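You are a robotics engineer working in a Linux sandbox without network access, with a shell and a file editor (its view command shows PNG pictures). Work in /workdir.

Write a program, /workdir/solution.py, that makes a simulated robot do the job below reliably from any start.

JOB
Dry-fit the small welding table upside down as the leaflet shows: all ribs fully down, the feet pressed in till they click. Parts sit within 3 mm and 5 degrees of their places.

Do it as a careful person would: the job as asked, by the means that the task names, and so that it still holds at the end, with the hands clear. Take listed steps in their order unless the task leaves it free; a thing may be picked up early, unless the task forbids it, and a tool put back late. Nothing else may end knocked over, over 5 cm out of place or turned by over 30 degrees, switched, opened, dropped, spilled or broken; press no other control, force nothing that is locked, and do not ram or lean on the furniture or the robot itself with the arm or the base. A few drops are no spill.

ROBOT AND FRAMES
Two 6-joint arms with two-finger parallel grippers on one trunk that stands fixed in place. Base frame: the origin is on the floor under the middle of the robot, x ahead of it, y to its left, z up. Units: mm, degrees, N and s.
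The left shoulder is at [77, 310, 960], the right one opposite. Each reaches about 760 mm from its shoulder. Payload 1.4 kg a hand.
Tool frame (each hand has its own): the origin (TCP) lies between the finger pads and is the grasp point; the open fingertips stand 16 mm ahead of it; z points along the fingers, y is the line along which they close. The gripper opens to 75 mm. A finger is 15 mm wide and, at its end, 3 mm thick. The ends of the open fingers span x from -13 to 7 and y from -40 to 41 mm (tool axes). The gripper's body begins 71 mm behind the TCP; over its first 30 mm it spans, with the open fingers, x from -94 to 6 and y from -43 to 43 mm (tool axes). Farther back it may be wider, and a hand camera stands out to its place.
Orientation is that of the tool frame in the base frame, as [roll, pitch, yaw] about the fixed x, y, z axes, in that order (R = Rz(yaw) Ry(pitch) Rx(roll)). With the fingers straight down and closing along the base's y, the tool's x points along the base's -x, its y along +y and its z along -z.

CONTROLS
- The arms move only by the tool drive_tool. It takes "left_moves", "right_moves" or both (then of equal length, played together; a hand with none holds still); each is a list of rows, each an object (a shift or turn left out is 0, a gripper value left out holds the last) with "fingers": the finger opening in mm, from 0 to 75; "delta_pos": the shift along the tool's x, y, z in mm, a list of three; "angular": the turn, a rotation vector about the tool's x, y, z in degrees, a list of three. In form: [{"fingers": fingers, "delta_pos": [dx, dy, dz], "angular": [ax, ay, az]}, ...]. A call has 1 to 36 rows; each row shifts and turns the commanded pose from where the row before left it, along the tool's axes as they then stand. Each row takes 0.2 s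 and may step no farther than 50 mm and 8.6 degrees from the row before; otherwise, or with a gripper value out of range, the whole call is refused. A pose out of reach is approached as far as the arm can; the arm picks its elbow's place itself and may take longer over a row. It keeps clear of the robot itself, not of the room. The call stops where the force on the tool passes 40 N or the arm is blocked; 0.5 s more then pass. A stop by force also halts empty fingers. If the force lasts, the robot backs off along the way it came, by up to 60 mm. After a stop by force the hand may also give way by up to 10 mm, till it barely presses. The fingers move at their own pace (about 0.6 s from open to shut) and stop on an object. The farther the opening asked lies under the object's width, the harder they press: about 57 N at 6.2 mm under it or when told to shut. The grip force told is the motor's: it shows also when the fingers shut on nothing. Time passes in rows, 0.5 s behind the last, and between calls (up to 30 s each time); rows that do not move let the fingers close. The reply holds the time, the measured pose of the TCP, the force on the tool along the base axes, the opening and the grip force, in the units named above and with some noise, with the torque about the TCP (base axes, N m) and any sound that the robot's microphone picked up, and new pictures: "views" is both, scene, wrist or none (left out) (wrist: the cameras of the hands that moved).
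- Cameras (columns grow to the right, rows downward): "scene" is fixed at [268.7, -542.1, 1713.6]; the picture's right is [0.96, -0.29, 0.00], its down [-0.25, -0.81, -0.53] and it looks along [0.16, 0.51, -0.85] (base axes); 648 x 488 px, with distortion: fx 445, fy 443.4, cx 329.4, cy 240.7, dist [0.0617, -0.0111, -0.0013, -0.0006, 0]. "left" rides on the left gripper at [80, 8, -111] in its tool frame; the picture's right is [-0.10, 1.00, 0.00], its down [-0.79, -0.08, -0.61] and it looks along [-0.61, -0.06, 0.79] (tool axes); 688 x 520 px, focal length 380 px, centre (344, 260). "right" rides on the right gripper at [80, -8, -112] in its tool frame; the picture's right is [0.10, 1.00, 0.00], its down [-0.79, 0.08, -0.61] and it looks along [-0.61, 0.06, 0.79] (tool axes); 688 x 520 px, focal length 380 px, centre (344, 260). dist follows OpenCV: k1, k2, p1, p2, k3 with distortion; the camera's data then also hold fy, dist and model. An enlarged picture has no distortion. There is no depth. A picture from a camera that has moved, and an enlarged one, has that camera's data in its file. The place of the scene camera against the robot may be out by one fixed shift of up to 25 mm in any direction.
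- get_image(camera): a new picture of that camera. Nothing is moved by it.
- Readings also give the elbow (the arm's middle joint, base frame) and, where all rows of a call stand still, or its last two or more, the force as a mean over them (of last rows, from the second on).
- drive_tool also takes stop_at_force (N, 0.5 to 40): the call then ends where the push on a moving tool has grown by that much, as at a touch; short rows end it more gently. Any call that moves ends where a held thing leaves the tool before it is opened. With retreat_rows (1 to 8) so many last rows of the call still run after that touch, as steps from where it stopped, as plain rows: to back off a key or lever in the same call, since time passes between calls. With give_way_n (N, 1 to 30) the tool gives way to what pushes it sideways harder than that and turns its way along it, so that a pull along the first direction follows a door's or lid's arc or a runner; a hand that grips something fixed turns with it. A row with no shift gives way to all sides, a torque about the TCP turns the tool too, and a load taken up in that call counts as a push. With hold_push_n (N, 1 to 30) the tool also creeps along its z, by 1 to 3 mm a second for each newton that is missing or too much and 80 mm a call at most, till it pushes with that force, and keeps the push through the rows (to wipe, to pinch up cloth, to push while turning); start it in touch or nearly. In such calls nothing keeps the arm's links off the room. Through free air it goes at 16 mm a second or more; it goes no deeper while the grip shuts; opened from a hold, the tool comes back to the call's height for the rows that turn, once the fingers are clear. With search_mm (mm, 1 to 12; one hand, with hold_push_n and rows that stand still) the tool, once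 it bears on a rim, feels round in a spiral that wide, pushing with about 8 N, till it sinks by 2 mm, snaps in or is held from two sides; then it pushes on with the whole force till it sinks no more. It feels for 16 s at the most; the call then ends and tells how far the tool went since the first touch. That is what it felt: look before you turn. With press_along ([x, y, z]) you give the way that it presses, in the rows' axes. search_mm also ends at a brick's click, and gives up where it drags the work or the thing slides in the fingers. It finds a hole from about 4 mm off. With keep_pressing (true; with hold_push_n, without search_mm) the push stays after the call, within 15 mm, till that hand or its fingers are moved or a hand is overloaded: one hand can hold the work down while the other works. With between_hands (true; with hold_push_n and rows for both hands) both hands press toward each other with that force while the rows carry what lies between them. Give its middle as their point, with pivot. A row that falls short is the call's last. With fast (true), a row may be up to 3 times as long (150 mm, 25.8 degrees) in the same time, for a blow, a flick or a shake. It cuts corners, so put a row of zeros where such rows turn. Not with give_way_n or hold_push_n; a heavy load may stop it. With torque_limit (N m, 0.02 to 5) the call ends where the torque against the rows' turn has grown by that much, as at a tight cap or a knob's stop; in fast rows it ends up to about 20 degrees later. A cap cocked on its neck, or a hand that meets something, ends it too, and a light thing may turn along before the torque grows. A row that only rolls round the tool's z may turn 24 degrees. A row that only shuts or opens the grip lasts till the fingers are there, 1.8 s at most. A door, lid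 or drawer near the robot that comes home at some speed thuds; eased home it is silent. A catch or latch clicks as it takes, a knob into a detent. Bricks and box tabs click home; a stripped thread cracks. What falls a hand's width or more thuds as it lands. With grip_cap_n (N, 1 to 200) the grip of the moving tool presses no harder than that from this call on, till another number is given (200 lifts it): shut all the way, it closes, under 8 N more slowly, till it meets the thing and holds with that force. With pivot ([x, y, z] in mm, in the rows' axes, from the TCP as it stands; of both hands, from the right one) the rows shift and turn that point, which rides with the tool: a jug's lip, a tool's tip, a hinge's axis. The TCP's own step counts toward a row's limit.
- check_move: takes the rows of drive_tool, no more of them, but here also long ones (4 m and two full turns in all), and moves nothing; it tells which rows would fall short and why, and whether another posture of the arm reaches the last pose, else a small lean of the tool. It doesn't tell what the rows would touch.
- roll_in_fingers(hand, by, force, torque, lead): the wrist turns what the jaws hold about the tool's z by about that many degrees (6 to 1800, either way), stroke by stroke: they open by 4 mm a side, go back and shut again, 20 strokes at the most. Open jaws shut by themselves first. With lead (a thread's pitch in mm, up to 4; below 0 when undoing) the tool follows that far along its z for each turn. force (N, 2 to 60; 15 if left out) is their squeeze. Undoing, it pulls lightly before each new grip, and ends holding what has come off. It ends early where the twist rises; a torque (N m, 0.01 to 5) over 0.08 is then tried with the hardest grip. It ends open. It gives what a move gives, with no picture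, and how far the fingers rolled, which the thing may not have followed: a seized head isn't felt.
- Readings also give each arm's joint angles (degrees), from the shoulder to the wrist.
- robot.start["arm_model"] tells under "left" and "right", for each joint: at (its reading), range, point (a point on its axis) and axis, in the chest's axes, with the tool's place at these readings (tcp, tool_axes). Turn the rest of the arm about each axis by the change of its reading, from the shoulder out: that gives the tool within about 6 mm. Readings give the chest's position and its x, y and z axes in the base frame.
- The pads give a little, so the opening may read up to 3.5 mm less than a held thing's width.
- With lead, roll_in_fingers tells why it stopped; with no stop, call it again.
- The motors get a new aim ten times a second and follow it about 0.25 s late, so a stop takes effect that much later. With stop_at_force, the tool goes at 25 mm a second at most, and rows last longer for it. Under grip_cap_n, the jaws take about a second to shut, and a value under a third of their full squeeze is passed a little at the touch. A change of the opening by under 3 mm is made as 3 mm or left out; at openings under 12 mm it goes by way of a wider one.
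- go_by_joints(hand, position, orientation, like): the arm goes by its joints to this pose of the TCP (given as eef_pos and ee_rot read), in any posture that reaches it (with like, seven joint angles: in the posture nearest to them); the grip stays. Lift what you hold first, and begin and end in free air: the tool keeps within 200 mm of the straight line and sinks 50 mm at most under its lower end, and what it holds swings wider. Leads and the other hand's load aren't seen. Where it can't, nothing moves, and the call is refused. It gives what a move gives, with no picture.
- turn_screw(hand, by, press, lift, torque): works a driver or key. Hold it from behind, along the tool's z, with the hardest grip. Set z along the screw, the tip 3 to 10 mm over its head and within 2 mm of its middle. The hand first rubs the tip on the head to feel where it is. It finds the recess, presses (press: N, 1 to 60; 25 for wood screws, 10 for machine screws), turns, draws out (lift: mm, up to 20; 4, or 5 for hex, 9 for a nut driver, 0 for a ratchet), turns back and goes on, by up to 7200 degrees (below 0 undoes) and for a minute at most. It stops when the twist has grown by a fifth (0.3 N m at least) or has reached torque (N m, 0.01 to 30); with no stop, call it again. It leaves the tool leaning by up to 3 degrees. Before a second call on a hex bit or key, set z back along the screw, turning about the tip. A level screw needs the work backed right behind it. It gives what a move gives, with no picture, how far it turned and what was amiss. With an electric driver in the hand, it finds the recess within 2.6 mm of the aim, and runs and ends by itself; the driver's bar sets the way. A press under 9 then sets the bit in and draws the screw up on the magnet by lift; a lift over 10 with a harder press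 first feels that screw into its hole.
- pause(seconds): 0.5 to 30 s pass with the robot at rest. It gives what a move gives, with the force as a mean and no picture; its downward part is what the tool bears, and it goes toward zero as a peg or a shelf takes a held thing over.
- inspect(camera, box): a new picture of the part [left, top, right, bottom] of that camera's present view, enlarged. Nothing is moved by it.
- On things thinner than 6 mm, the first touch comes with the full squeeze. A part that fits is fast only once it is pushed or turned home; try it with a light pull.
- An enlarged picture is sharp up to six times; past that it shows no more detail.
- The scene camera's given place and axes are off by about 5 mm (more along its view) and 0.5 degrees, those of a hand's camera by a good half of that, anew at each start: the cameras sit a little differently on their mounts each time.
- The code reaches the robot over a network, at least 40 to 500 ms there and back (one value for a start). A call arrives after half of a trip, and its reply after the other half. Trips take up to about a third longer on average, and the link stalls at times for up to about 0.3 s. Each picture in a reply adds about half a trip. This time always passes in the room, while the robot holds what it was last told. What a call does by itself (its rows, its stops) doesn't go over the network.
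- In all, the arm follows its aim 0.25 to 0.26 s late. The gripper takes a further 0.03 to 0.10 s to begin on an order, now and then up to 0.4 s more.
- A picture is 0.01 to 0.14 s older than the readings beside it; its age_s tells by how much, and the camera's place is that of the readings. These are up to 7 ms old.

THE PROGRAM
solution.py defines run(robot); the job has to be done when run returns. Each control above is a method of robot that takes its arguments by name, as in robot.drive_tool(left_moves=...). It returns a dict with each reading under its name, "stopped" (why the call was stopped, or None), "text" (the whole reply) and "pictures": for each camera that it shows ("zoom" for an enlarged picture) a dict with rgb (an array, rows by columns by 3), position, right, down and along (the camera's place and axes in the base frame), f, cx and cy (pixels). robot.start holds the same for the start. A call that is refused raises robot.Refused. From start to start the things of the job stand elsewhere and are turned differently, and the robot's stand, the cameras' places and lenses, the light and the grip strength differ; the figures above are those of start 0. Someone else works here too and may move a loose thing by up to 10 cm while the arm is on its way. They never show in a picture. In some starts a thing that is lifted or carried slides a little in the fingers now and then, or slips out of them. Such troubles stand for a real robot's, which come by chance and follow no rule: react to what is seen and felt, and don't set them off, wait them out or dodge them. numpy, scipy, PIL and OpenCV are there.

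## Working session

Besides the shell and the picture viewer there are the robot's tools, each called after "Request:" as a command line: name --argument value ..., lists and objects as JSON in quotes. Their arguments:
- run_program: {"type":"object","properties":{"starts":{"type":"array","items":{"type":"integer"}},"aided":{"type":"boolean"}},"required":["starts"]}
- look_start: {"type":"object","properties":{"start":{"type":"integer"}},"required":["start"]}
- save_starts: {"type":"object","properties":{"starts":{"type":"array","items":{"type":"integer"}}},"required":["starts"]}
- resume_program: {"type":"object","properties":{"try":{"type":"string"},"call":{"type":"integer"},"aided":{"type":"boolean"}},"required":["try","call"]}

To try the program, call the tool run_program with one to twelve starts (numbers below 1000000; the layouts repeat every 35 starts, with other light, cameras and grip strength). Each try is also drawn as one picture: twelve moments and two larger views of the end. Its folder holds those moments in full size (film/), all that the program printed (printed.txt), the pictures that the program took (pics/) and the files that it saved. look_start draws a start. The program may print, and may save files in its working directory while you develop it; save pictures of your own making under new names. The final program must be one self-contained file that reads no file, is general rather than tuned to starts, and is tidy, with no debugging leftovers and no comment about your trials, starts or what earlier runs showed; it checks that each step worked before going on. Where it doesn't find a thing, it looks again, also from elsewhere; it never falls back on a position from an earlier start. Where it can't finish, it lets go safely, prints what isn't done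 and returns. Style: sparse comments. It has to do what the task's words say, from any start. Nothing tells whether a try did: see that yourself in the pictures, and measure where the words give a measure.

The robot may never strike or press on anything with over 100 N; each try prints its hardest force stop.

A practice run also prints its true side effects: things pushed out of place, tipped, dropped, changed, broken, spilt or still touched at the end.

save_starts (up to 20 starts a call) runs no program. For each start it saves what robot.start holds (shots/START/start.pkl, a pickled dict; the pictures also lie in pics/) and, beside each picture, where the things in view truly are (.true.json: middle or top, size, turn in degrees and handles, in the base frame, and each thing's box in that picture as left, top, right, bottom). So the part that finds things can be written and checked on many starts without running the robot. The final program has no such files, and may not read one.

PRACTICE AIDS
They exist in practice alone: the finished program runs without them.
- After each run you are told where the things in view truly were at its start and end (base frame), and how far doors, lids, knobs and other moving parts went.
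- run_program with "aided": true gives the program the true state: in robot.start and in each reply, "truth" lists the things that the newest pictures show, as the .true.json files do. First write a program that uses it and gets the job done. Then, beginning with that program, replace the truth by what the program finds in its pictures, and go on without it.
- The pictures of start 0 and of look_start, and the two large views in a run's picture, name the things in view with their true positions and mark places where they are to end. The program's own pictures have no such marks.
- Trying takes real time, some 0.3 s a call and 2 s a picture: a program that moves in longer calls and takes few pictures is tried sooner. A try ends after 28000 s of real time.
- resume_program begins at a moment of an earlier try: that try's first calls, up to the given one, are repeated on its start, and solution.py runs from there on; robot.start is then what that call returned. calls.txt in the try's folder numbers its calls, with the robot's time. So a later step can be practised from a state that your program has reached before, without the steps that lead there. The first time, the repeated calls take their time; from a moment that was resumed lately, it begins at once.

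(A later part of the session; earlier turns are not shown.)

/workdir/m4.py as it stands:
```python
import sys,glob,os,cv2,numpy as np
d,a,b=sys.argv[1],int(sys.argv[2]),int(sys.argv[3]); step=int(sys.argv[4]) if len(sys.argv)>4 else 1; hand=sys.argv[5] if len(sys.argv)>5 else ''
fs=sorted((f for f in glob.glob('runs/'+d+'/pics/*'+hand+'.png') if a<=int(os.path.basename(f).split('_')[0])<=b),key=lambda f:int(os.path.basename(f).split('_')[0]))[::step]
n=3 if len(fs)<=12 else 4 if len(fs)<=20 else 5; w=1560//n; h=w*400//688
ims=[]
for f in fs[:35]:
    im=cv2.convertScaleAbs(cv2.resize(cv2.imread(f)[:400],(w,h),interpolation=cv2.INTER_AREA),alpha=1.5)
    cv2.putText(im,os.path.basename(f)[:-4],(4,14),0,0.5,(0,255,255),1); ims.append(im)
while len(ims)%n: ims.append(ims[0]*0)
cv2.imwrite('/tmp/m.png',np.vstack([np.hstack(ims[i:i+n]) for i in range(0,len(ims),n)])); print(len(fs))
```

View /tmp/m.png

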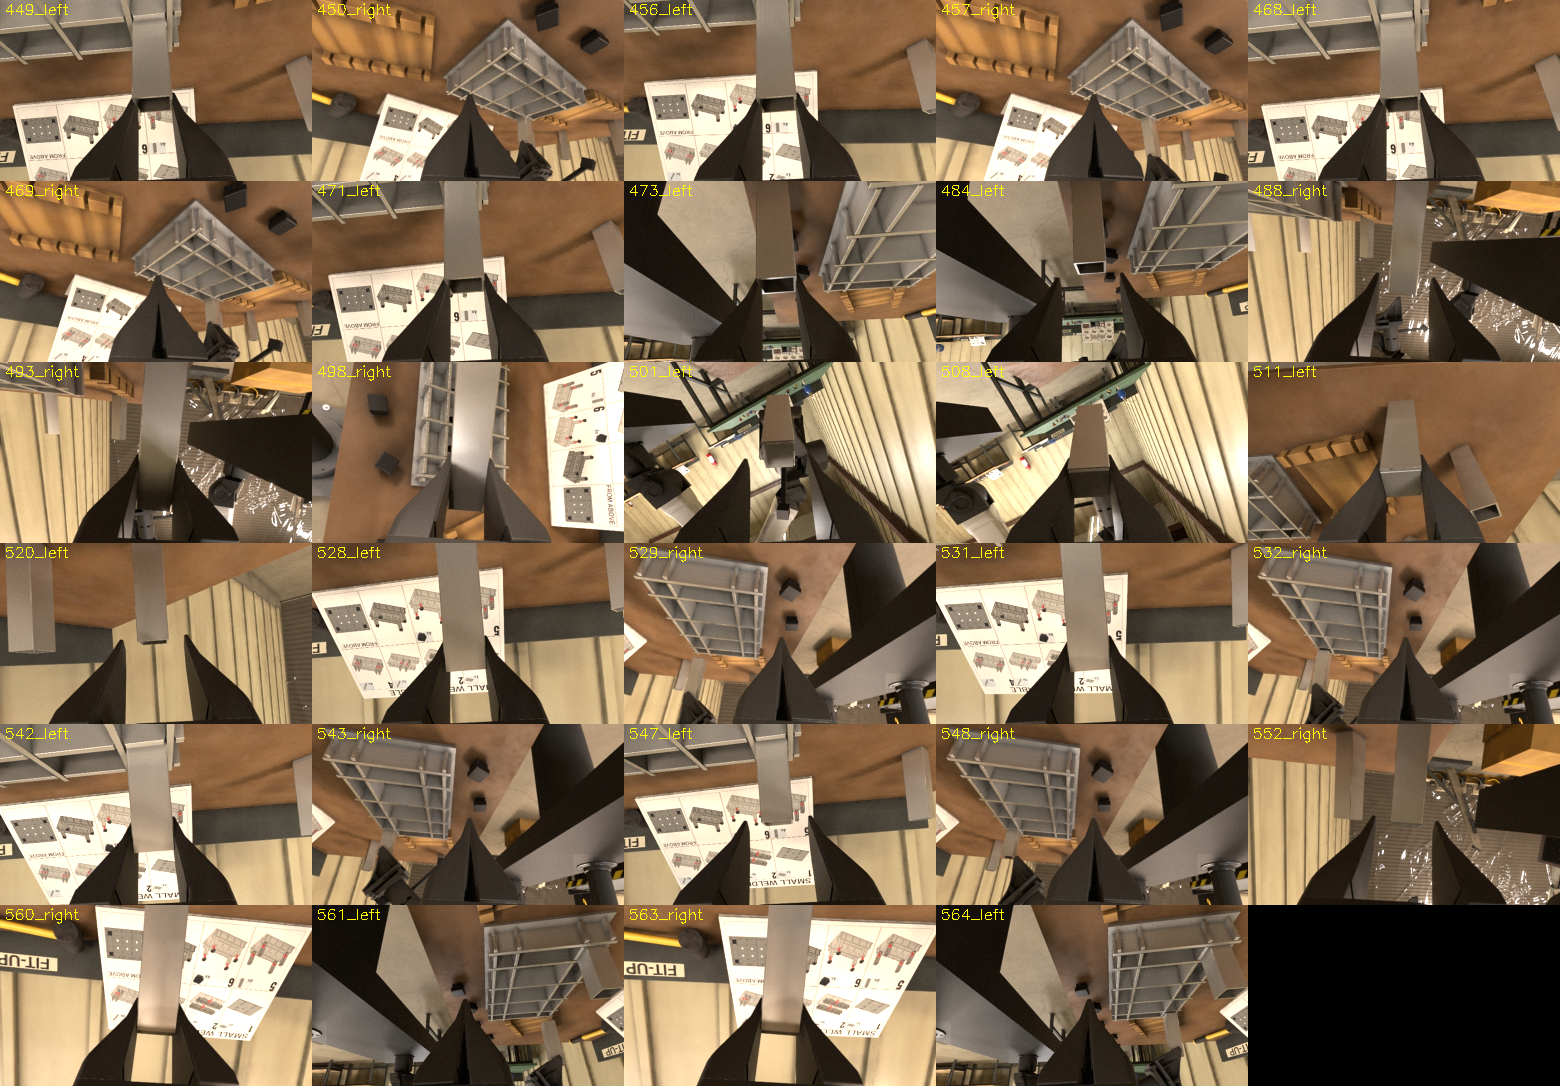

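```bash
cd /workdir && python m4.py 054_start132 700 1780 11; sed -n 1,290p src/plan.py
```

```text
35


APPROACH = 45.0
BACK = frame((0, 0, -APPROACH))


def tips_down(lean, depth):
    """The tool's pose with the fingers' ends at the origin and their lowest corner that deep."""
    T = down((0, 0, 0), 0, lean)
    return shifted(T, (-apply(T, (1, 0, 12))[0], 0, -depth - apply(T, [(-5, 0, 16), (8, 0, 16)])[:, 2].min()))


def leaning(sigma):
    """The covariance of a rib that may lean about its lower edge."""
    v = sigma * np.array([0, -np.radians(44), 0, 1, 0, 0])
    return np.outer(v, v)


class Entry(NamedTuple):
    """A part is set on the rim short of its place and tilted, then shoved along these axes and aimed beyond the place."""
    axes: tuple = (0, 0, 0)
    short: float = 0
    tilt: float = 0
    beyond: float = 0
    shove: float = 0
    load: float = 0


class Kind:
    """How the parts of one kind are found, gripped and placed. A part's origin is in the middle of its top."""

    def __init__(self, name, places, weight, opening, lift, depth, home, entry, least, racked=0):
        self.name, self.places, self.count, self.shape = name, places, len(places), SHAPES[name]
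        self.weight, self.opening, self.lift, self.least = weight, opening, lift, least
        self.depth, self.home, self.hover, self.entry = depth, home, depth + 9, entry
        self.rib, self.width, self.height = bool(racked), 2 * self.shape.hull[1, 1], -self.shape.hull[0, 2]
        self.relay = 40 if self.rib else 14
        self.turns = spin(2, np.arange(0, 360, 180 if self.rib else 90))
        self.standing = frame((0, 0, BENCH + self.height))
        self.rests = [(self.standing, np.arange(0, 180, 1.5) if self.rib else range(0, 90, 10))]
        if self.rib:
            self.rests.insert(0, (frame((0, 0, BENCH + racked)), np.arange(-60, 60, 1.5)))
        offsets = {'long': (0, -14, 14, -52, 52), 'cross': (0, -14, 14, -28, 28)}.get(name, (0,))
        leans = {'leg': (-10, 5, 20, 30, 40, 50, 60, 75), 'foot': (-15, 0, 12, 24, 35, 45)}
        leans = leans.get(name, (-15, 0, 10, 20, 30, 40))
        self.grasps = np.array([self.grasp(u, lean) for u in offsets for lean in leans])
        self.awkward = np.array([(u / 22) ** 2 + ((lean - 8) / 22) ** 2 for u in offsets for lean in leans])

    def grasp(self, along, lean):
        if self.name == 'foot':
            return tips_down(lean, 8.5)
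        T = down((0, 0, 0), 0, lean)
        return shifted(T, (along, 0, -13 if self.rib else -16) - apply(T, (0, 0, 5)))

    def odd_grasps(self):
        """Grasps from each side, for a part that has fallen over: the width that they span, their poses and their costs."""
        body = np.array([2 * self.shape.hull[1, 0], self.width, 44 if self.rib else self.height])
        for R in Rot.create_group('O').as_matrix():
            length, width, height = (np.abs(R.T) @ body).round(1)
            if max(width, height) < 50:
                face = frame((0, 0, -body[2] / 2), rotv(R)) @ frame((0, 0, height / 2))
                ways = [(u, lean, depth) for u in ((0, -14, 14, -28, 28, -41, 41) if length > 50 else (0,))
                        for lean in (-20, -5, 10, 25, 35, 45, 55) for depth in (4.6, 7, 10, 18, 25)
                        if 6 * (min(height, width) > 5) + 3 < depth < height + 6]
                yield (width, np.array([face @ frame((u, 0, 0)) @ tips_down(lean, depth) for u, lean, depth in ways]),
                       np.array([(u / 16) ** 2 + (lean / 22) ** 2 + 50 / min(depth, 18) for u, lean, depth in ways]))

    def avoid(self, grasp):
        self.awkward += 3 * (np.abs(self.grasps - grasp).max((1, 2)) < 0.01)

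    def doubt(self, T, shift, lengthwise=4):
        """The covariance, in its own axes, of a part at rest whose place is that unsure."""
        turn = shift * (0.5 if self.rib else 2.5)
        cov = pivoting(frame(self.shape.hull.mean(0), -rotv(T)), spread(shift, shift, 0.8, 0.6, 0.6, turn))
        return cov + (spread(lengthwise * shift, 0, 0, 0, 0, 0) + leaning(2.5)) * self.rib


CORNERS = [(a * 117.1, b * 67.1) for a in (-1, 1) for b in (-1, 1)]
KINDS = {k.name: k for k in (
    Kind('long', [frame((0, y, 44)) for y in LONG_Y], weight=1.65, opening=22, lift=36, depth=5.4, home=2.6,
         entry=Entry((0, 1, 0), short=3, tilt=6, shove=2.6, load=3), least=0.35, racked=57),
    Kind('cross', [frame((x, 0, 44), (0, 0, 90)) for x in CROSS_X], weight=1.05, opening=22, lift=36, depth=44, home=3,
         entry=Entry(), least=0.45, racked=52),
    Kind('leg', [frame((*c, 120)) for c in CORNERS], weight=0.7, opening=50, lift=20, depth=44, home=7,
         entry=Entry((1, 1, 0), short=1.5, tilt=3, shove=2.6, load=3), least=0.17),
    Kind('foot', [frame((*c, 132)) for c in CORNERS], weight=0.15, opening=50, lift=20, depth=12, home=7,
         entry=Entry((1, 1, 0), short=2.5, tilt=7, beyond=8, shove=3, load=2), least=0.3))}
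STEPS = [('long', (0, 1, 2, 3)), ('cross', (2, 3)), ('cross', (0, 1, 4, 5)), ('leg', (0, 1, 2, 3)), ('foot', (0, 1, 2, 3))]


def stages(T, lift):
    return np.array([T, T @ BACK, shifted(T, (0, 0, lift))])


def reach_cost(arm, S):
    q = arm.aim(S)
    room = arm.room(q).min(0)
    return q, np.where(room > 3, 60 / np.maximum(room, 3) ** 1.3 + 130 / (arm.stretch(q).min(0) + 0.1), np.inf)


def grasp_cost(arm, S, space, opening, floor=BENCH):
    q, cost = reach_cost(arm, S)
    for i in np.array_split(np.argwhere(np.isfinite(cost)), 1 + cost.size // 1500):
        i = tuple(i.T)
        clear = np.min([space.around(arm, q[k][i], S[k][i], opening, floor=floor) for k in range(len(S))], 0)
        cost[i] += np.where(clear > 2.5, 25 / np.maximum(clear, 2.5) ** 1.5, np.inf)
    return cost


def usable(arms, way, poses, space, lift, grasps=None):
    """The cost of each arm's grasps on a part at each of these poses, and the part's best turn for it."""
    S = stages(poses[:, None, None] @ way.turns[:, None] @ (way.grasps if grasps is None else grasps), lift)
    costs = np.stack([grasp_cost(arm, S, space, way.opening) + (way.awkward if grasps is None else 0) for arm in arms], 1)
    return costs.min(2), costs.argmin(2)


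class Hop:
    """One arm takes a part, turned into the pose source, with one grasp to the pose target.

    With a skew the hand stands that far off the grasp, and the closing fingers move the part.
    """

    def __init__(self, cost, arm, part, source, grasp, target=None, final=False, width=None, skew=np.zeros(6)):
        self.cost, self.arm, self.part, self.grasp = cost, arm, part, grasp
        self.source, self.target, self.final = source, target, final
        self.skew, self.width, self.opening = skew, KINDS[part.kind].width, KINDS[part.kind].opening
        if width:
            self.width, self.opening = width, opening_for(width, skew)

    @property
    def tool(self):
        return self.source @ self.grasp @ frame(self.skew[:3], self.skew[3:])


def opening_for(width, skew=np.zeros(6)):
    return min(round(width + 14 + 2 * abs(skew[1]) + np.linalg.norm(skew[3:]) / 2), 75)


def stations(scene, way):
    """Places on the bare bench where a part can stand clear of everything."""
    xy = Grid((210, -420), (640, 460), 40 if way.rib else 32).xy.reshape(-1, 2)
    yaws = range(0, 360 // len(way.turns), 30)
    poses = np.array([frame((*p, 0), (0, 0, yaw)) for p in xy for yaw in yaws]) @ way.standing
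    P = apply(poses, hull_balls(way.shape)[::3, :3])
    free = Space(scene.parts() + [STAND]).clearance(P, np.full(P.shape[1], 2.5), 0) > 22
    return poses[free & (scene.inland(P) > 22).all(1) & scene.mosaic.at(scene.bare, P).all(1)]


def next_hop(scene, arms, parts, goal):
    """The first hop of the cheapest way for one of these parts to its goal, if need be over stations on the bench."""
    way = KINDS[parts[0].kind]
    space = Space(scene.parts())
    ahead, turn = (x[0] for x in usable(arms, way, goal[None], space, way.hover))
    targets, final = goal @ way.turns[turn], np.ones(ahead.shape, bool)
    picks = [usable(arms, way, p.T[None], Space(scene.parts([p])), way.lift) for p in parts]
    begin = np.array([cost[0] for cost, _ in picks])
    if (begin + ahead).min() > begin.min() + ahead.min() + way.relay:
        poses = stations(scene, way)
        there, turn = usable(arms, way, poses, space, way.lift)
        for _ in range(2 if len(poses) else 0):
            through = there + (there + ahead).min((1, 2))[:, None, None] + way.relay
            best = through.argmin(0)
            better = through.min(0) < ahead
            via = poses[best] @ way.turns[np.take_along_axis(turn, best[None], 0)[0]]
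            ahead, final = np.minimum(through.min(0), ahead), final & ~better
            targets = np.where(better[..., None, None], via, targets)
    total = begin + ahead
    p, a, g = np.unravel_index(total.argmin(), total.shape)
    if np.isfinite(total[p, a, g]):
        source = parts[p].T @ way.turns[picks[p][1][0, a, g]]
        return Hop(total[p, a, g], arms[a], parts[p], source, way.grasps[g], targets[a, g], final[a, g])


def hop_aside(scene, arms, part, shunned, distance):
    """The easiest hop that takes a part to a station at least that far from some points."""
    way = KINDS[part.kind]
    poses = stations(scene, way)
    poses = poses[cdist(poses[:, :2, 3], shunned[:, :2]).min(1) > distance]
    begin, first = usable(arms, way, part.T[None], Space(scene.parts([part])), way.lift)
    there, turn = usable(arms, way, poses, Space(scene.parts()), way.lift)
    s, a, g = np.unravel_index((begin + there).argmin(), there.shape)
    if np.isfinite((begin + there).min()):
        source, target = part.T @ way.turns[first[0, a, g]], poses[s] @ way.turns[turn[s, a, g]]
        return Hop(0, arms[a], part, source, way.grasps[g], target)


def clearing_hop(scene, arms, plan, points):
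    """A hop that sets aside a leg or foot which stands near some points and keeps a plan from giving a hop."""
    standing = [p for p in scene.loose if not KINDS[p.kind].rib and p.T[2, 2] > 0.95 and p.hops < 6]
    for part in [p for p in standing if 1 < cdist([p.middle], points).min() < 200]:
        scene.loose.remove(part)
        freed = plan()
        scene.loose.append(part)
        hop = freed and hop_aside(scene, arms, part, points, 200)
        if hop:
            return hop


def station_for(scene, arm, way, grip):
    """Where an arm can best stand a part that it holds with this grip, or None."""
    poses = stations(scene, way)
    cost, turn = (x.ravel() for x in usable([arm], way, poses, Space(scene.parts()), way.lift, grip[None]))
    if cost.min(initial=np.inf) < 30:
        return poses[cost.argmin()] @ way.turns[turn[cost.argmin()]]


def lay_bys(scene, arm):
    """Tool poses that have the held part just above the bare bench, the best first."""
    way, balls = KINDS[arm.held.kind], gripper_balls(round(arm.gap))
    body = apply(arm.held.T, hull_balls(way.shape)[:, :3])
    xy = Grid((210, -420), (640, 460), 40).xy.reshape(-1, 2)
    poses = np.array([down((*p, 0), yaw, lean) for p in xy for yaw in range(-90, 91, 45) for lean in (0, 20)])
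    lowest = np.minimum(apply(poses, body)[..., 2].min(1) - 2.5, (apply(poses, balls[:, :3])[..., 2] - balls[:, 3]).min(1))
    poses = shifted(poses, np.outer(BENCH + 1 - lowest, UP))
    q, cost = reach_cost(arm, stages(poses, 30))
    clear = Space(scene.parts()).around(arm, q[0], poses, arm.gap + 20, (way.shape, arm.held.T), 0)
    cost += 100 / np.maximum(clear, 1) + 1000 * (scene.inland(apply(poses, body)).min(1) < 50)
    return [poses[i] for i in np.argsort(cost)[:5] if cost[i] < 100]


def second_grasps(way, grip, width):
    """The grasps on a part that keep clear of a hand which holds it already, and their costs."""
    def hand(T, gap):
        balls = gripper_balls(round(gap))
        return apply(T, balls[:, :3]), balls[:, 3]

    grasps, awkward = (way.turns[:, None] @ way.grasps).reshape(-1, 4, 4), np.tile(way.awkward, len(way.turns))
    apart = np.inf
    for back in (frame((0, 0, -APPROACH * k)) for k in (0, 0.5, 1)):
        coming = Space([], hand(grip, width)).clearance(*hand(grasps @ back, way.opening), -1000)
        leaving = Space([], hand(grip @ back, opening_for(width))).clearance(*hand(grasps, way.width), -1000)
        apart = np.minimum(apart, np.minimum(coming, leaving))
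    return grasps[apart > -0.5], (awkward + 40 / np.maximum(apart + 2, 1))[apart > -0.5]


def meeting(scene, giver, way, grip, width):
    """Where a part that one arm holds can best be taken by the other: its pose and the new grasp, or None."""
    taker, backs = giver.partner, (np.eye(4), BACK)
    grasps, awkward = second_grasps(way, grip, width)
    rng = np.random.default_rng(0)
    poses = np.tile(np.eye(4), (12000, 1, 1))
    poses[:, :3, :3] = Rot.from_quat(rng.normal(size=(len(poses), 4))).as_matrix()
    poses[:, :3, 3] = rng.uniform((300, -130, 920), (450, 130, 1060), (len(poses), 3))
    given = reach_cost(giver, np.array([poses @ grip @ back for back in backs]))[1]
    poses, given = poses[given < 6], given[given < 6]
    cost = reach_cost(taker, np.array([poses[:, None] @ grasps @ back for back in backs]))[1] + given[:, None] + awkward
    space = Space(scene.parts())
    for i, g in zip(*np.unravel_index(np.argsort(cost, None)[:300], cost.shape)):
        A, B = (np.array([poses[i] @ G @ back for back in backs]) for G in (grip, grasps[g]))
        qa, qb = giver.aim(A), taker.aim(B)
        held = (way.shape, inv(grip))
        (Pa, ra), (Pb, rb) = arm_balls(giver, qa[0], A[0], width, held), arm_balls(taker, qb, B, way.opening)
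        clear = min(space.around(giver, qa, A, width, held).min(), space.around(taker, qb, B, way.opening).min(),
                    Space([], (Pa[-10:], ra[-10:])).clearance(Pb, rb).min(),
                    Space([], (Pa, ra)).clearance(Pb[:, -10:], rb[-10:]).min())
        if np.isfinite(cost[i, g]) and clear > 25 and Space([], (Pa, ra)).clearance(Pb[1:], rb)[0] > 2:
            note('meeting', cost[i, g], poses[i, :3, 3], (poses[i] @ grip)[:3, 2] * 10, (poses[i] @ grasps[g])[:3, 2] * 10)
            return poses[i], grasps[g]


def beside(scene, part):
    """What the fingers have to keep clear of at a fallen part; they may touch the plate."""
    return Space(scene.parts([part, scene.plate]) + [Part('plate', shifted(scene.plate.T, -3 * UP))], exact=True)


def rescue_hop(scene, arms, part, rng):
    """A hop that takes up a part any way it can be had, so long as it can be stood up afterwards."""
    way, options, space = KINDS[part.kind], [], beside(scene, part)
    for width, grasps, awkward in way.odd_grasps():
        uphill = (part.T @ grasps[0])[2, 1]
        skews = [(np.zeros(6), 0)]
        if not way.rib:
            skews += [(angle * np.eye(6)[axis], angle ** 2 / 20) for axis in (3, 5) for angle in (-28, -16, 16, 28)]
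        elif width > 40 and abs(uphill) > 0.25:
            skews += [(np.eye(6)[1] * np.sign(uphill) * shift, shift) for shift in (8, 12)]
        for skew, extra in skews:
            S = stages(part.T @ grasps @ frame(skew[:3], skew[3:]), way.lift)
            for arm in arms:
                cost = grasp_cost(arm, S, space, opening_for(width, skew), BENCH - 3) + awkward + extra
                cost += grasp_cost(arm, S[:1], space, width + 2, BENCH - 3) / 10 + rng.uniform(0, 2, len(cost))
                options += [Hop(c, arm, part, part.T, g, width=width, skew=skew)
                            for c, g in zip(cost, grasps) if np.isfinite(c)]
    options = sorted(options, key=lambda h: h.cost)[:100]
    for hop in options:
        hop.cost += 0 if hop.grasp[2, 2] < -0.85 else second_grasps(way, hop.grasp, hop.width + 1)[1].min(initial=40)
    for hop in sorted(options, key=lambda h: h.cost)[:12]:
        if meeting(scene, hop.arm, way, hop.grasp, hop.width) or station_for(scene, hop.arm, way, hop.grasp) is not None:
            return hop
```

View /tmp/m.png

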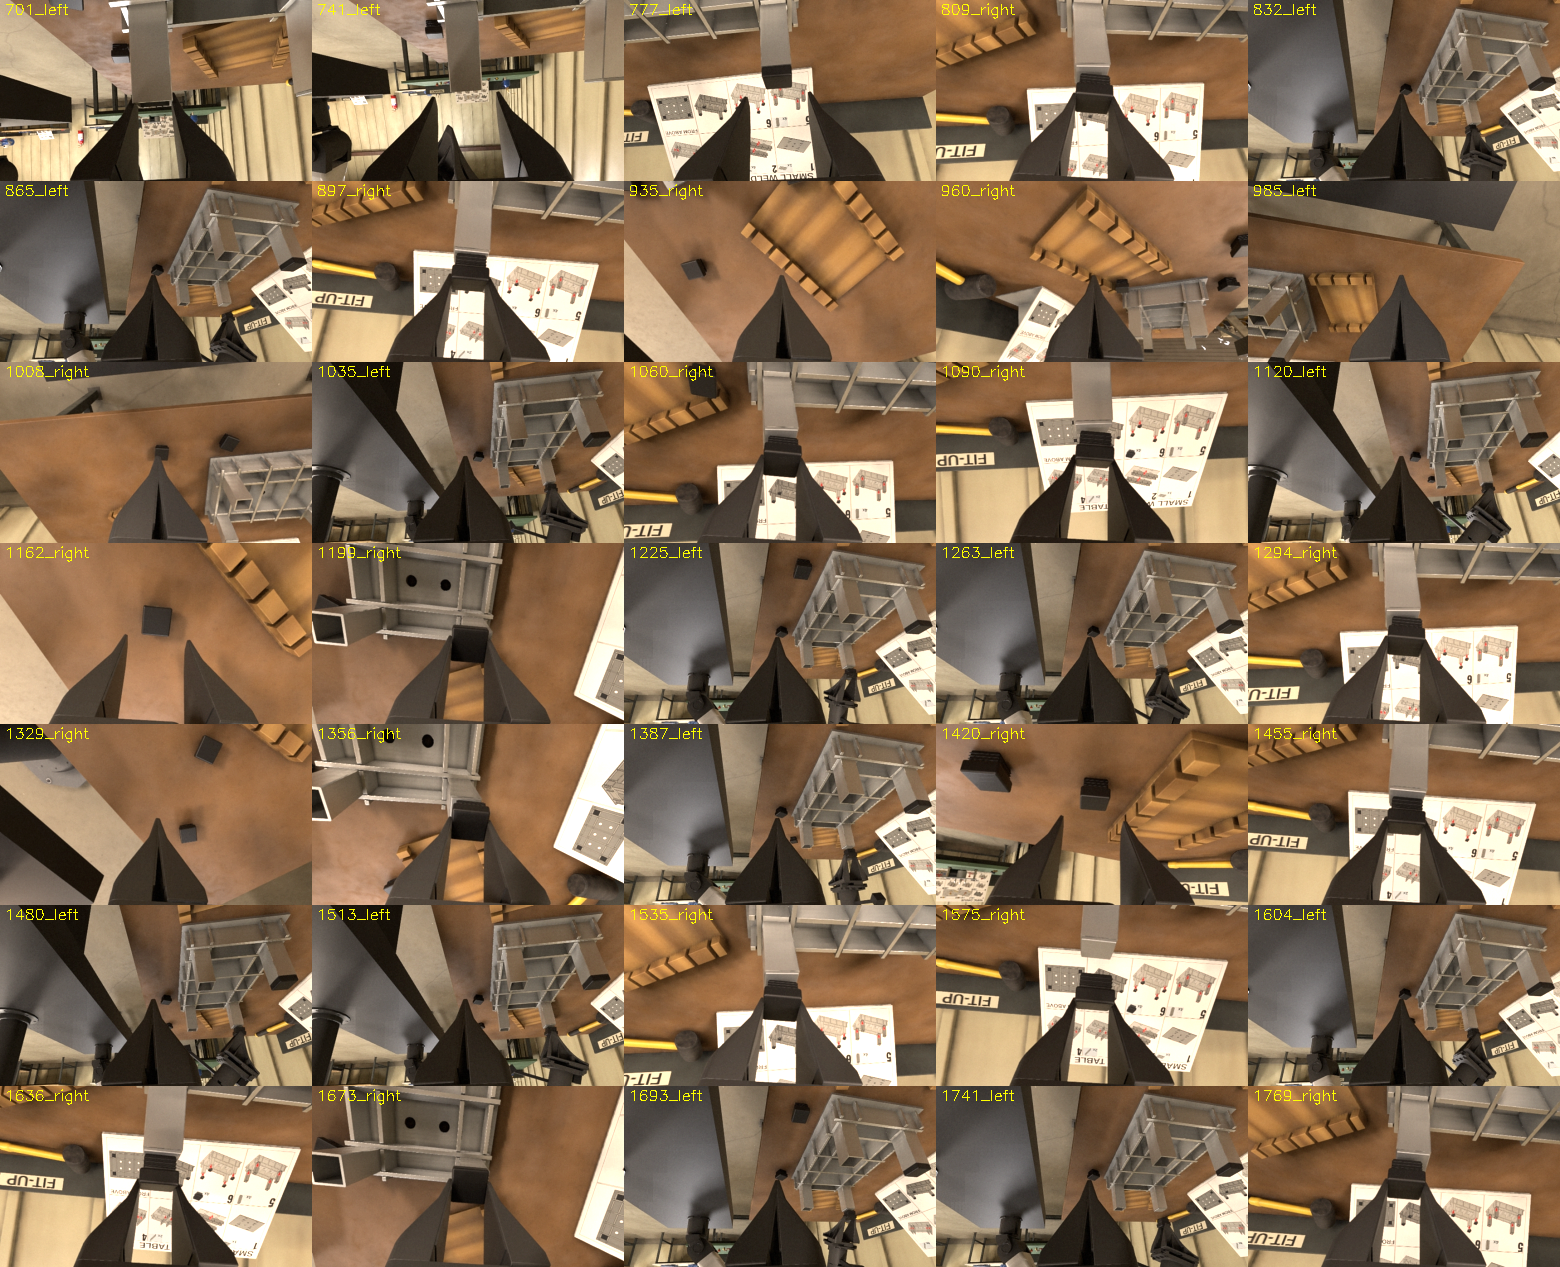

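```bash
cd /workdir; sed -n '/^class Node/,/^class View/p' src/fit.py | head -90; sed -n '/^def route/,$p' src/space.py; cat src/exp_slip.py; cat dbg.py; grep -h -E "^[0-9]+ [0-9]+ (ends|spot leg)" runs/05[135]_*/log.txt | awk '$3=="spot"{print $NF}' | sort -n | uniq -c | tr '\n' ';'; grep -h -E "^[0-9]+ [0-9]+ ends" runs/0[45]*/log.txt | cut -d' ' -f4- | tr '\n' ';'
```

```text
class Node:
    """A pose on its parent, with the value and covariance (own axes, mm and degrees) expected of it."""

    def __init__(self, T, cov=None, parent=None):
        self.parent = parent
        self.expect(T, cov)

    def expect(self, T, cov):
        self.T, self.T0, self.cov, self.post = T.copy(), T.copy(), cov, cov

    def chain(self):
        return (self.parent.chain() if self.parent else []) + [self]

    @property
    def world(self):
        return self.parent.world @ self.T if self.parent else self.T


class Part(Node):
    def __init__(self, kind, T, cov=None, parent=None, shape=None):
        super().__init__(T, cov, parent)
        self.kind, self.shape, self.latched = kind, shape or SHAPES[kind], False
        self.searches = self.hops = self.presses = 0

    @property
    def middle(self):
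        return apply(self.world, self.shape.hull.mean(0))


def gripper_hulls(gap):
    """Convex pieces of the fingers and the gripper's body, in the tool frame."""
    levels = [(16.5, -4, 3), (-6, -16, 7.5), (-58, -70, 24), (-72, -94, 26)]
    hulls = [[(x, y, z) for x in (-94, 14) for y in (-52, 52) for z in (-62, -90)]]
    for side in (-1, 1):
        for pair in zip(levels, levels[1:]):
            hulls.append([(x, side * (gap / 2 + y), z) for z, back, thick in pair for x in (back, 7) for y in (0, thick)])
    return np.array(hulls, float)


class View:
def route(arm, space, goal, gap, held, inland, height):
    """A way from the arm's present joints to the goal's, as small steps with their clearance.

    It keeps that high over the bench if it can; a load it takes little higher, and away from the bench's edge.
    """
    def clearance(q):
        return space.around(arm, q, arm.pose(q, arm.USUAL), gap, held)

    def risk(q):
        T = arm.pose(q, arm.USUAL)
        P, r = arm_balls(arm, q, T, gap, held)
        above = (P[..., 2] - r).min(-1) - BENCH - height
        fall = np.maximum(above - 20, 0) / 6 + np.clip(150 - inland(T[:, :3, 3]), 0, 150) / 2
        return np.clip(-above, 0, 30) + fall * bool(held)

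    def steps(a, b):
        return np.linspace(a, b, 2 + int(np.linalg.norm((b - a) * arm.LEVER) / 12))

    def passable(q, clear):
        """Near its ends a way may be as narrow as they are."""
        return clear > np.minimum((at_ends - 1.5 + 0.1 * cdist(q * arm.LEVER, ends * arm.LEVER)).min(1), 7)

    ends = np.array([arm.q, goal])
    at_ends = clearance(ends)
    if at_ends[1] < 0 or arm.room(goal) < 0.5:
        return None
    A, B = arm.pose(ends, arm.USUAL)
    poses, rng = [], np.random.default_rng(0)
    for T in between(A, B, (0.2, 0.4, 0.6, 0.8)) if held else ():
        poses += [shifted(T, (back, 0, min(A[2, 3], B[2, 3]) + height - 15 - T[2, 3])) for back in (0, -80)]
    for T in (A, B):
        home = np.r_[arm.base[:2] - T[:2, 3], 0] / np.linalg.norm(arm.base[:2] - T[:2, 3])
        poses += [shifted(T, home * back + (0, 0, up)) for up in (30, 70, 120, 180) for back in (0, 40, 100, 180)]
        poses += [T @ frame((0, 0, -back)) for back in (40, 100)]
    for _ in range(40):
        az = rng.uniform(ends[:, 0].min() - 25, ends[:, 0].max() + 25)
        at = arm.base + rotm((0, 0, az)) @ (rng.uniform(200, 420), 0, rng.uniform(-30, 110))
        poses.append(down(at, az + rng.uniform(-70, 70), rng.uniform(0, 45)))
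    vias = arm.aim(np.array(poses))
    vias = vias[arm.room(vias) > 3]
    nodes = np.vstack([ends, vias[passable(vias, clearance(vias))]])
    length, risks = cdist(nodes * arm.LEVER, nodes * arm.LEVER), risk(nodes)
    cost = 40 + length * (1 + np.minimum.outer(risks, risks) / 12)
    known, best, least = {}, None, 1e6
    for attempt in range(400):
        total, before = dijkstra(cost, indices=0, return_predecessors=True)
        if total[1] >= least * (1 - attempt / 300 * bool(best)) - 1:
            break
        way = [1]
        while way[0]:
            way.insert(0, before[way[0]])
        legs = list(zip(way, way[1:]))
        for a, b in set(legs) - set(known):
            q = steps(nodes[a], nodes[b])
            c = known[a, b] = clearance(q)
            known[b, a] = c[::-1]
            extra = (np.maximum(30 - c, 0) ** 2).sum() / 5 + risk(q).sum() if passable(q, c).all() else 1e7
            cost[a, b] = cost[b, a] = 40 + length[a, b] + extra
        if sum(cost[leg] for leg in legs) < least:
            best, least = legs, sum(cost[leg] for leg in legs)
    return best and (np.vstack([steps(nodes[a], nodes[b]) for a, b in best]), np.concatenate([known[leg] for leg in best]))
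def inject(robot):
    rng = np.random.default_rng(int(abs(robot.start['left_eef_pos'][0] * 1000 + robot.start['right_eef_pos'][1] * 77)) + CONF.get('seed', 0))
    take, drive, doom = Job.take, Arm.drive, {}
    def doomed(self, hop):
        first = hop.part.parent is None and hop.part.hops <= 1
        take(self, hop)
        doom.clear()
        if first and rng.random() < CONF['p'].get(hop.part.kind, 0):
            doom[hop.arm] = int(rng.uniform(4, 22) if rng.random() < .6 else rng.uniform(22, 50))
    def slipping(self, rows, shaken=False, **o):
        if self.held and self in doom:
            n = doom[self]
            if n < len(rows):
                del doom[self]
                rows = rows[:n + 3]; rows[n]['fingers'] = min(round(self.gap + 14), 75)
                self.read(self.robot.drive_tool(**{self.hand + '_moves': rows}))
                part = self.let_go()
                note('FORCED', part.kind, part.middle)
                self.sync(); self.line(self.tool.T @ BACK); self.grip(0)
                raise Lost(part)
            doom[self] -= len(rows)
        return drive(self, rows, shaken, **o)
    Job.take, Arm.drive = doomed, slipping


def experiment(robot, job=None):
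    if CONF.get('p'): inject(robot)
    if CONF.get('ribs'): del STEPS[3:]
    job = job or Job(robot)
    job.assemble(); job.finish()
from dev import *
import json
_t=open('/workdir/src/tail.py').read(); exec(_t[_t.index('def restore'):_t.index('_run = run')])
def rdir(n,s): return f'/workdir/runs/{n:03d}_start{s}'
def ck(n,s,call):
    c=max(int(os.path.basename(f)[:-4]) for f in glob.glob(rdir(n,s)+'/ck/*.pkl') if int(os.path.basename(f)[:-4])<=call)
    return restore(rdir(n,s)+f'/ck/{c}.pkl')[0]
def shot(n,s,k):
    fs=sorted((f for f in glob.glob(rdir(n,s)+'/pics/*.png') if not os.path.basename(f).startswith('000')),key=lambda f:int(os.path.basename(f).split('_')[0]))
    f=fs[k-1]; j=json.load(open(f[:-3]+'json')); j['rgb']=cv2.imread(f)[...,::-1].copy(); j['hand']=f[:-4].split('_')[-1]; return j
def view_of(job,n,s,k):
    p=shot(n,s,k); arm=job.arms[p['hand']=='right']; st=start(s%35); m0=inv(read_pose(st,arm.hand))@campose(st['pictures'][arm.hand])
    q=arm.solve(campose(p)@inv(m0)); return arm.view((p,(q,arm.gravity(q),np.zeros(6)),10))
import pickle
def views_of(job,n,s,ks):
    E={e['pic']:e for e in pickle.load(open(rdir(n,s)+'/events.pkl','rb'))}; out=[]
    fs=sorted((f for f in glob.glob(rdir(n,s)+'/pics/*.png') if not os.path.basename(f).startswith('000')),key=lambda f:int(os.path.basename(f).split('_')[0]))
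    first=min(E)
    for k in ks:
        e=E[k]; f=fs[k-first]; j=json.load(open(f[:-3]+'json')); j['rgb']=cv2.imread(f)[...,::-1].copy()
        arm=job.arms[e['hand']=='right']; v=arm.view((j,(e['q'],arm.gravity(e['q'])-e['effort'],e['slack']),e['gap'])); v.number=k; out.append(v)
    return out
def drops(n,s):
    for l in open(rdir(n,s)+'/log.txt'):
        w=l.split()
        if w[2:3]==['DROP']: yield int(w[0]),w[3],range(int(w[4]),int(w[5])+1)
      1 -0.10;     34 0.00;      1 0.02;      1 0.09;      1 0.13;      1 0.16;      1 0.19;      2 0.21;      1 0.23;      1 0.25;      1 0.28;     60 0.30;[0.0 0.0] [0.0 -0.0 10.0];[0.0 0.0] [-0.0 -0.0 10.0];[0.0 0.0] [0.0 -0.1 10.0];[0.0 0.0] [0.0 -0.0 10.0];[0.0 0.0] [0.0 -0.1 10.0];[0.0 0.0] [0.0 0.1 10.0];[0.0 0.0] [0.0 0.0 10.0];[0.0 0.0] [0.0 -0.1 10.0];[0.0 0.0] [0.0 -0.1 10.0];[0.0 0.0] [-0.0 -0.1 10.0];[0.0 0.0] [-0.0 -0.0 10.0];[0.0 0.0] [0.0 -0.1 10.0];[2.6 0.0] [-0.1 -0.0 10.0];[0.0 -2.0] [-0.2 10.0 -0.1];[0.0 0.0] [0.0 0.0 10.0];[0.0 0.0] [-0.0 0.0 10.0];[0.0 0.0] [0.0 0.0 10.0];[0.0 0.0] [-0.0 0.0 10.0];[0.0 0.0] [-0.0 0.0 10.0];[0.0 0.0] [0.0 0.1 10.0];[0.0 0.0] [-0.0 0.0 10.0];[0.0 0.0] [0.0 0.0 10.0];[0.0 0.0] [-0.0 0.0 10.0];[0.0 0.0] [0.0 0.1 10.0];[0.0 0.0] [0.0 0.1 10.0];[0.0 0.0] [-0.0 -0.0 10.0];[0.0 0.0] [-0.1 -0.1 10.0];[0.0 0.0] [7.1 7.0 0.1];[0.0 0.0] [0.0 0.0 10.0];[0.0 0.0] [-0.0 0.1 10.0];[0.0 0.0] [0.0 0.1 10.0];[0.0 0.0] [-0.0 0.1 10.0];[0.0 0.0] [-0.0 0.0 10.0];[0.0 0.0] [-0.0 0.1 10.0];[0.0 0.0] [0.0 0.0 10.0];[0.0 0.0] [0.0 0.0 10.0];[0.0 0.0] [0.0 0.0 10.0];[0.0 0.0] [-0.0 0.0 10.0];[0.0 0.0] [-0.0 -0.0 10.0];[0.0 0.0] [-0.1 -0.0 10.0];[0.0 0.0] [-0.1 -0.1 10.0];[0.0 0.0] [-0.0 0.1 10.0];[0.0 0.0] [-0.1 -0.1 10.0];[0.0 0.0] [-0.0 0.1 10.0];[0.0 0.0] [0.0 -0.0 10.0];[0.0 0.0] [-0.1 -0.1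 10.0];[0.0 0.0] [-0.1 -0.1 10.0];[0.0 0.0] [-0.0 -0.0 10.0];[0.0 0.0] [0.0 -0.0 10.0];[0.0 0.0] [-0.0 0.0 10.0];[0.0 0.0] [0.0 -0.0 10.0];[0.0 0.0] [0.0 0.0 10.0];[0.0 0.0] [-0.0 -0.0 10.0];[0.0 0.0] [-0.1 0.1 10.0];[0.0 0.0] [0.1 0.0 10.0];[0.0 0.0] [0.1 0.0 10.0];[0.0 0.0] [0.0 -0.0 10.0];[0.0 0.0] [-0.0 0.1 10.0];[8.8 0.0] [0.0 0.0 10.0];[-0.1 0.0] [9.8 -2.0 0.0];[0.0 0.0] [-0.0 0.0 10.0];[0.0 0.0] [0.0 0.0 10.0];[0.0 0.0] [0.0 0.0 10.0];[0.0 0.0] [-0.0 0.0 10.0];[0.0 0.0] [0.0 0.0 10.0];[0.0 0.0] [-0.0 0.1 10.0];[0.0 0.0] [-0.0 -0.0 10.0];[0.0 0.0] [-0.0 0.0 10.0];[0.0 0.0] [-0.0 0.0 10.0];[0.0 0.0] [0.0 0.0 10.0];[0.0 0.0] [0.0 -0.0 10.0];[0.0 0.0] [-0.0 -0.0 10.0];[0.0 0.0] [0.0 0.0 10.0];[0.0 0.0] [0.0 0.0 10.0];[0.0 0.0] [0.0 0.0 10.0];[0.0 0.0] [0.0 0.0 10.0];[0.0 0.0] [-0.0 -0.0 10.0];[0.0 0.0] [0.0 -0.0 10.0];[0.0 0.0] [-0.0 -0.0 10.0];[0.0 0.0] [0.0 0.0 10.0];[0.0 0.0] [0.1 0.0 10.0];[0.0 0.0] [0.0 0.0 10.0];[0.0 0.0] [0.1 -0.0 10.0];[0.0 0.0] [-0.0 -0.1 10.0];[0.0 0.0] [0.1 0.0 10.0];[0.0 0.0] [0.0 0.0 10.0];[0.0 0.0] [0.0 -0.1 10.0];[0.0 0.0] [-0.0 0.0 10.0];[0.0 -0.3] [0.2 -10.0 -0.1];[0.0 0.0] [9.7 2.5 0.1];[0.0 0.0] [-0.0 0.0 10.0];[0.0 0.0] [0.1 0.0 10.0];[0.0 0.0] [0.0 0.0 10.0];[0.0 0.0] [0.0 0.0 10.0];[0.0 0.0] [0.0 0.0 10.0];[0.0 0.0] [0.0 0.1 10.0];[0.0 0.0] [0.0 -0.0 10.0];[0.0 0.0] [0.0 0.0 10.0];[0.0 0.0] [0.0 0.0 10.0];[0.0 0.0] [-0.0 -0.1 10.0];[0.0 0.0] [0.0 0.0 10.0];[0.0 0.0] [-0.0 0.1 10.0];[0.0 0.0] [0.1 -0.1 10.0];[0.0 0.0] [0.0 0.0 10.0];[0.0 0.0] [0.0 -0.1 10.0];[0.0 0.0] [0.0 -0.0 10.0];[0.0 0.0] [0.0 -0.1 10.0];[0.0 0.0] [-0.0 -0.0 10.0];[0.0 0.0] [0.0 0.0 10.0];[0.0 0.0] [-0.0 0.0 10.0];[0.0 0.0] [-0.0 0.1 10.0];[0.0 0.0] [-0.0 0.0 10.0];[0.0 0.0] [-0.0 0.0 10.0];[0.0 0.0] [-0.0 0.1 10.0];[0.0 0.0] [-0.1 0.1 10.0];[0.0 0.0] [-0.0 0.1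 10.0];[0.0 0.0] [-0.1 0.0 10.0];[0.0 0.0] [-0.0 0.0 10.0];[0.0 0.0] [-0.0 0.1 10.0];[0.0 0.0] [-0.0 -0.0 10.0];[0.0 0.0] [-0.0 0.0 10.0];[0.0 0.0] [-0.0 0.1 10.0];[0.0 0.0] [0.0 -0.0 10.0];[0.0 0.0] [0.1 -0.0 10.0];[0.0 0.0] [-0.0 0.1 10.0];[0.0 0.0] [-0.1 0.0 10.0];[0.0 0.0] [-0.1 0.0 10.0];[0.0 0.0] [-0.1 0.1 10.0];[0.0 0.0] [-0.0 0.0 10.0];[0.0 0.0] [0.0 -0.0 10.0];[0.0 0.0] [-0.1 0.0 10.0];[0.0 0.0] [-0.0 0.0 10.0];[0.0 -2.0] [2.8 -9.6 -0.1];[0.0 0.0] [-9.9 0.4 1.7];[0.0 0.0] [-0.1 0.1 10.0];[0.0 0.0] [-0.0 0.0 10.0];[0.0 0.0] [-0.0 0.1 10.0];[0.0 0.0] [-0.0 0.0 10.0];[0.0 0.0] [0.0 0.0 10.0];[0.0 0.0] [-0.2 0.0 10.0];[0.0 0.0] [-0.0 0.0 10.0];[0.0 0.0] [-0.0 0.0 10.0];[0.0 0.0] [-0.0 0.1 10.0];[0.0 0.0] [-0.1 -0.0 10.0];[0.0 0.0] [-0.0 0.1 10.0];[0.0 0.0] [-0.0 0.0 10.0];[1.8 0.0] [-0.0 0.1 10.0];[0.0 -2.9] [-3.1 9.5 0.1];[0.0 0.0] [2.0 8.6 4.7];[0.0 0.6] [-9.7 2.5 0.0];[0.0 4.4] [0.1 -0.0 10.0];[0.0 0.0] [0.0 -0.0 10.0];[0.0 0.0] [0.1 -0.0 10.0];[-1.0 0.0] [8.3 0.1 5.5];[0.0 -4.0] [9.3 -3.7 0.0];[0.0 0.0] [9.9 1.7 0.0];[3.0 0.0] [-0.0 0.1 10.0];[0.0 0.0] [-0.0 -0.0 10.0];[0.2 3.0] [0.4 -10.0 -0.0];[0.0 -0.9] [-7.0 -7.2 0.5];[12.0 0.0] [-0.0 0.0 10.0];[0.0 0.0] [-4.4 -9.0 0.6];[0.0 0.0] [-0.0 0.1 10.0];[0.0 -1.0] [10.0 0.2 0.1];[0.0 -1.6] [10.0 0.8 0.1];[0.0 0.0] [10.0 0.7 0.0];[-2.0 0.0] [10.0 0.7 0.0];[-1.8 0.0] [10.0 0.8 0.0];[0.0 -2.0] [10.0 0.8 0.0];[0.0 0.0] [-10.0 -0.8 0.2];[0.0 -1.0] [10.0 -0.9 0.0];[6.0 -1.0] [-5.9 7.9 1.9];[0.0 0.0] [-3.2 9.5 0.1];[13.9 0.0] [0.1 0.0 10.0];[10.0 0.0] [0.0 0.0 10.0];[0.0 2.8] [1.8 -8.6 4.7];[0.0 -3.0] [8.2 5.7 0.1];[-1.0 0.0] [-1.0 -10.0 0.0];[8.3 0.0] [-0.0 -0.0 10.0];[3.0 0.0] [0.1 -0.0 10.0];[0.0 0.0] [0.1 -0.1 10.0];[0.0 0.0] [-3.8 9.1 1.4];[12.0 0.0] [-0.0 0.0 10.0];[7.5 0.0] [-0.1 0.0 10.0];[0.0 0.0] [0.0 0.0 10.0];[6.0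 0.0] [-0.1 0.1 10.0];[0.0 -4.0] [8.7 -0.8 -4.8];[0.0 0.5] [-8.3 -5.6 -0.1];[0.0 5.7] [-9.1 -4.2 0.1];[3.0 0.0] [-7.5 -6.6 0.0];[0.0 0.0] [-0.1 0.0 10.0];[0.0 -3.0] [7.3 6.9 -0.1];
```

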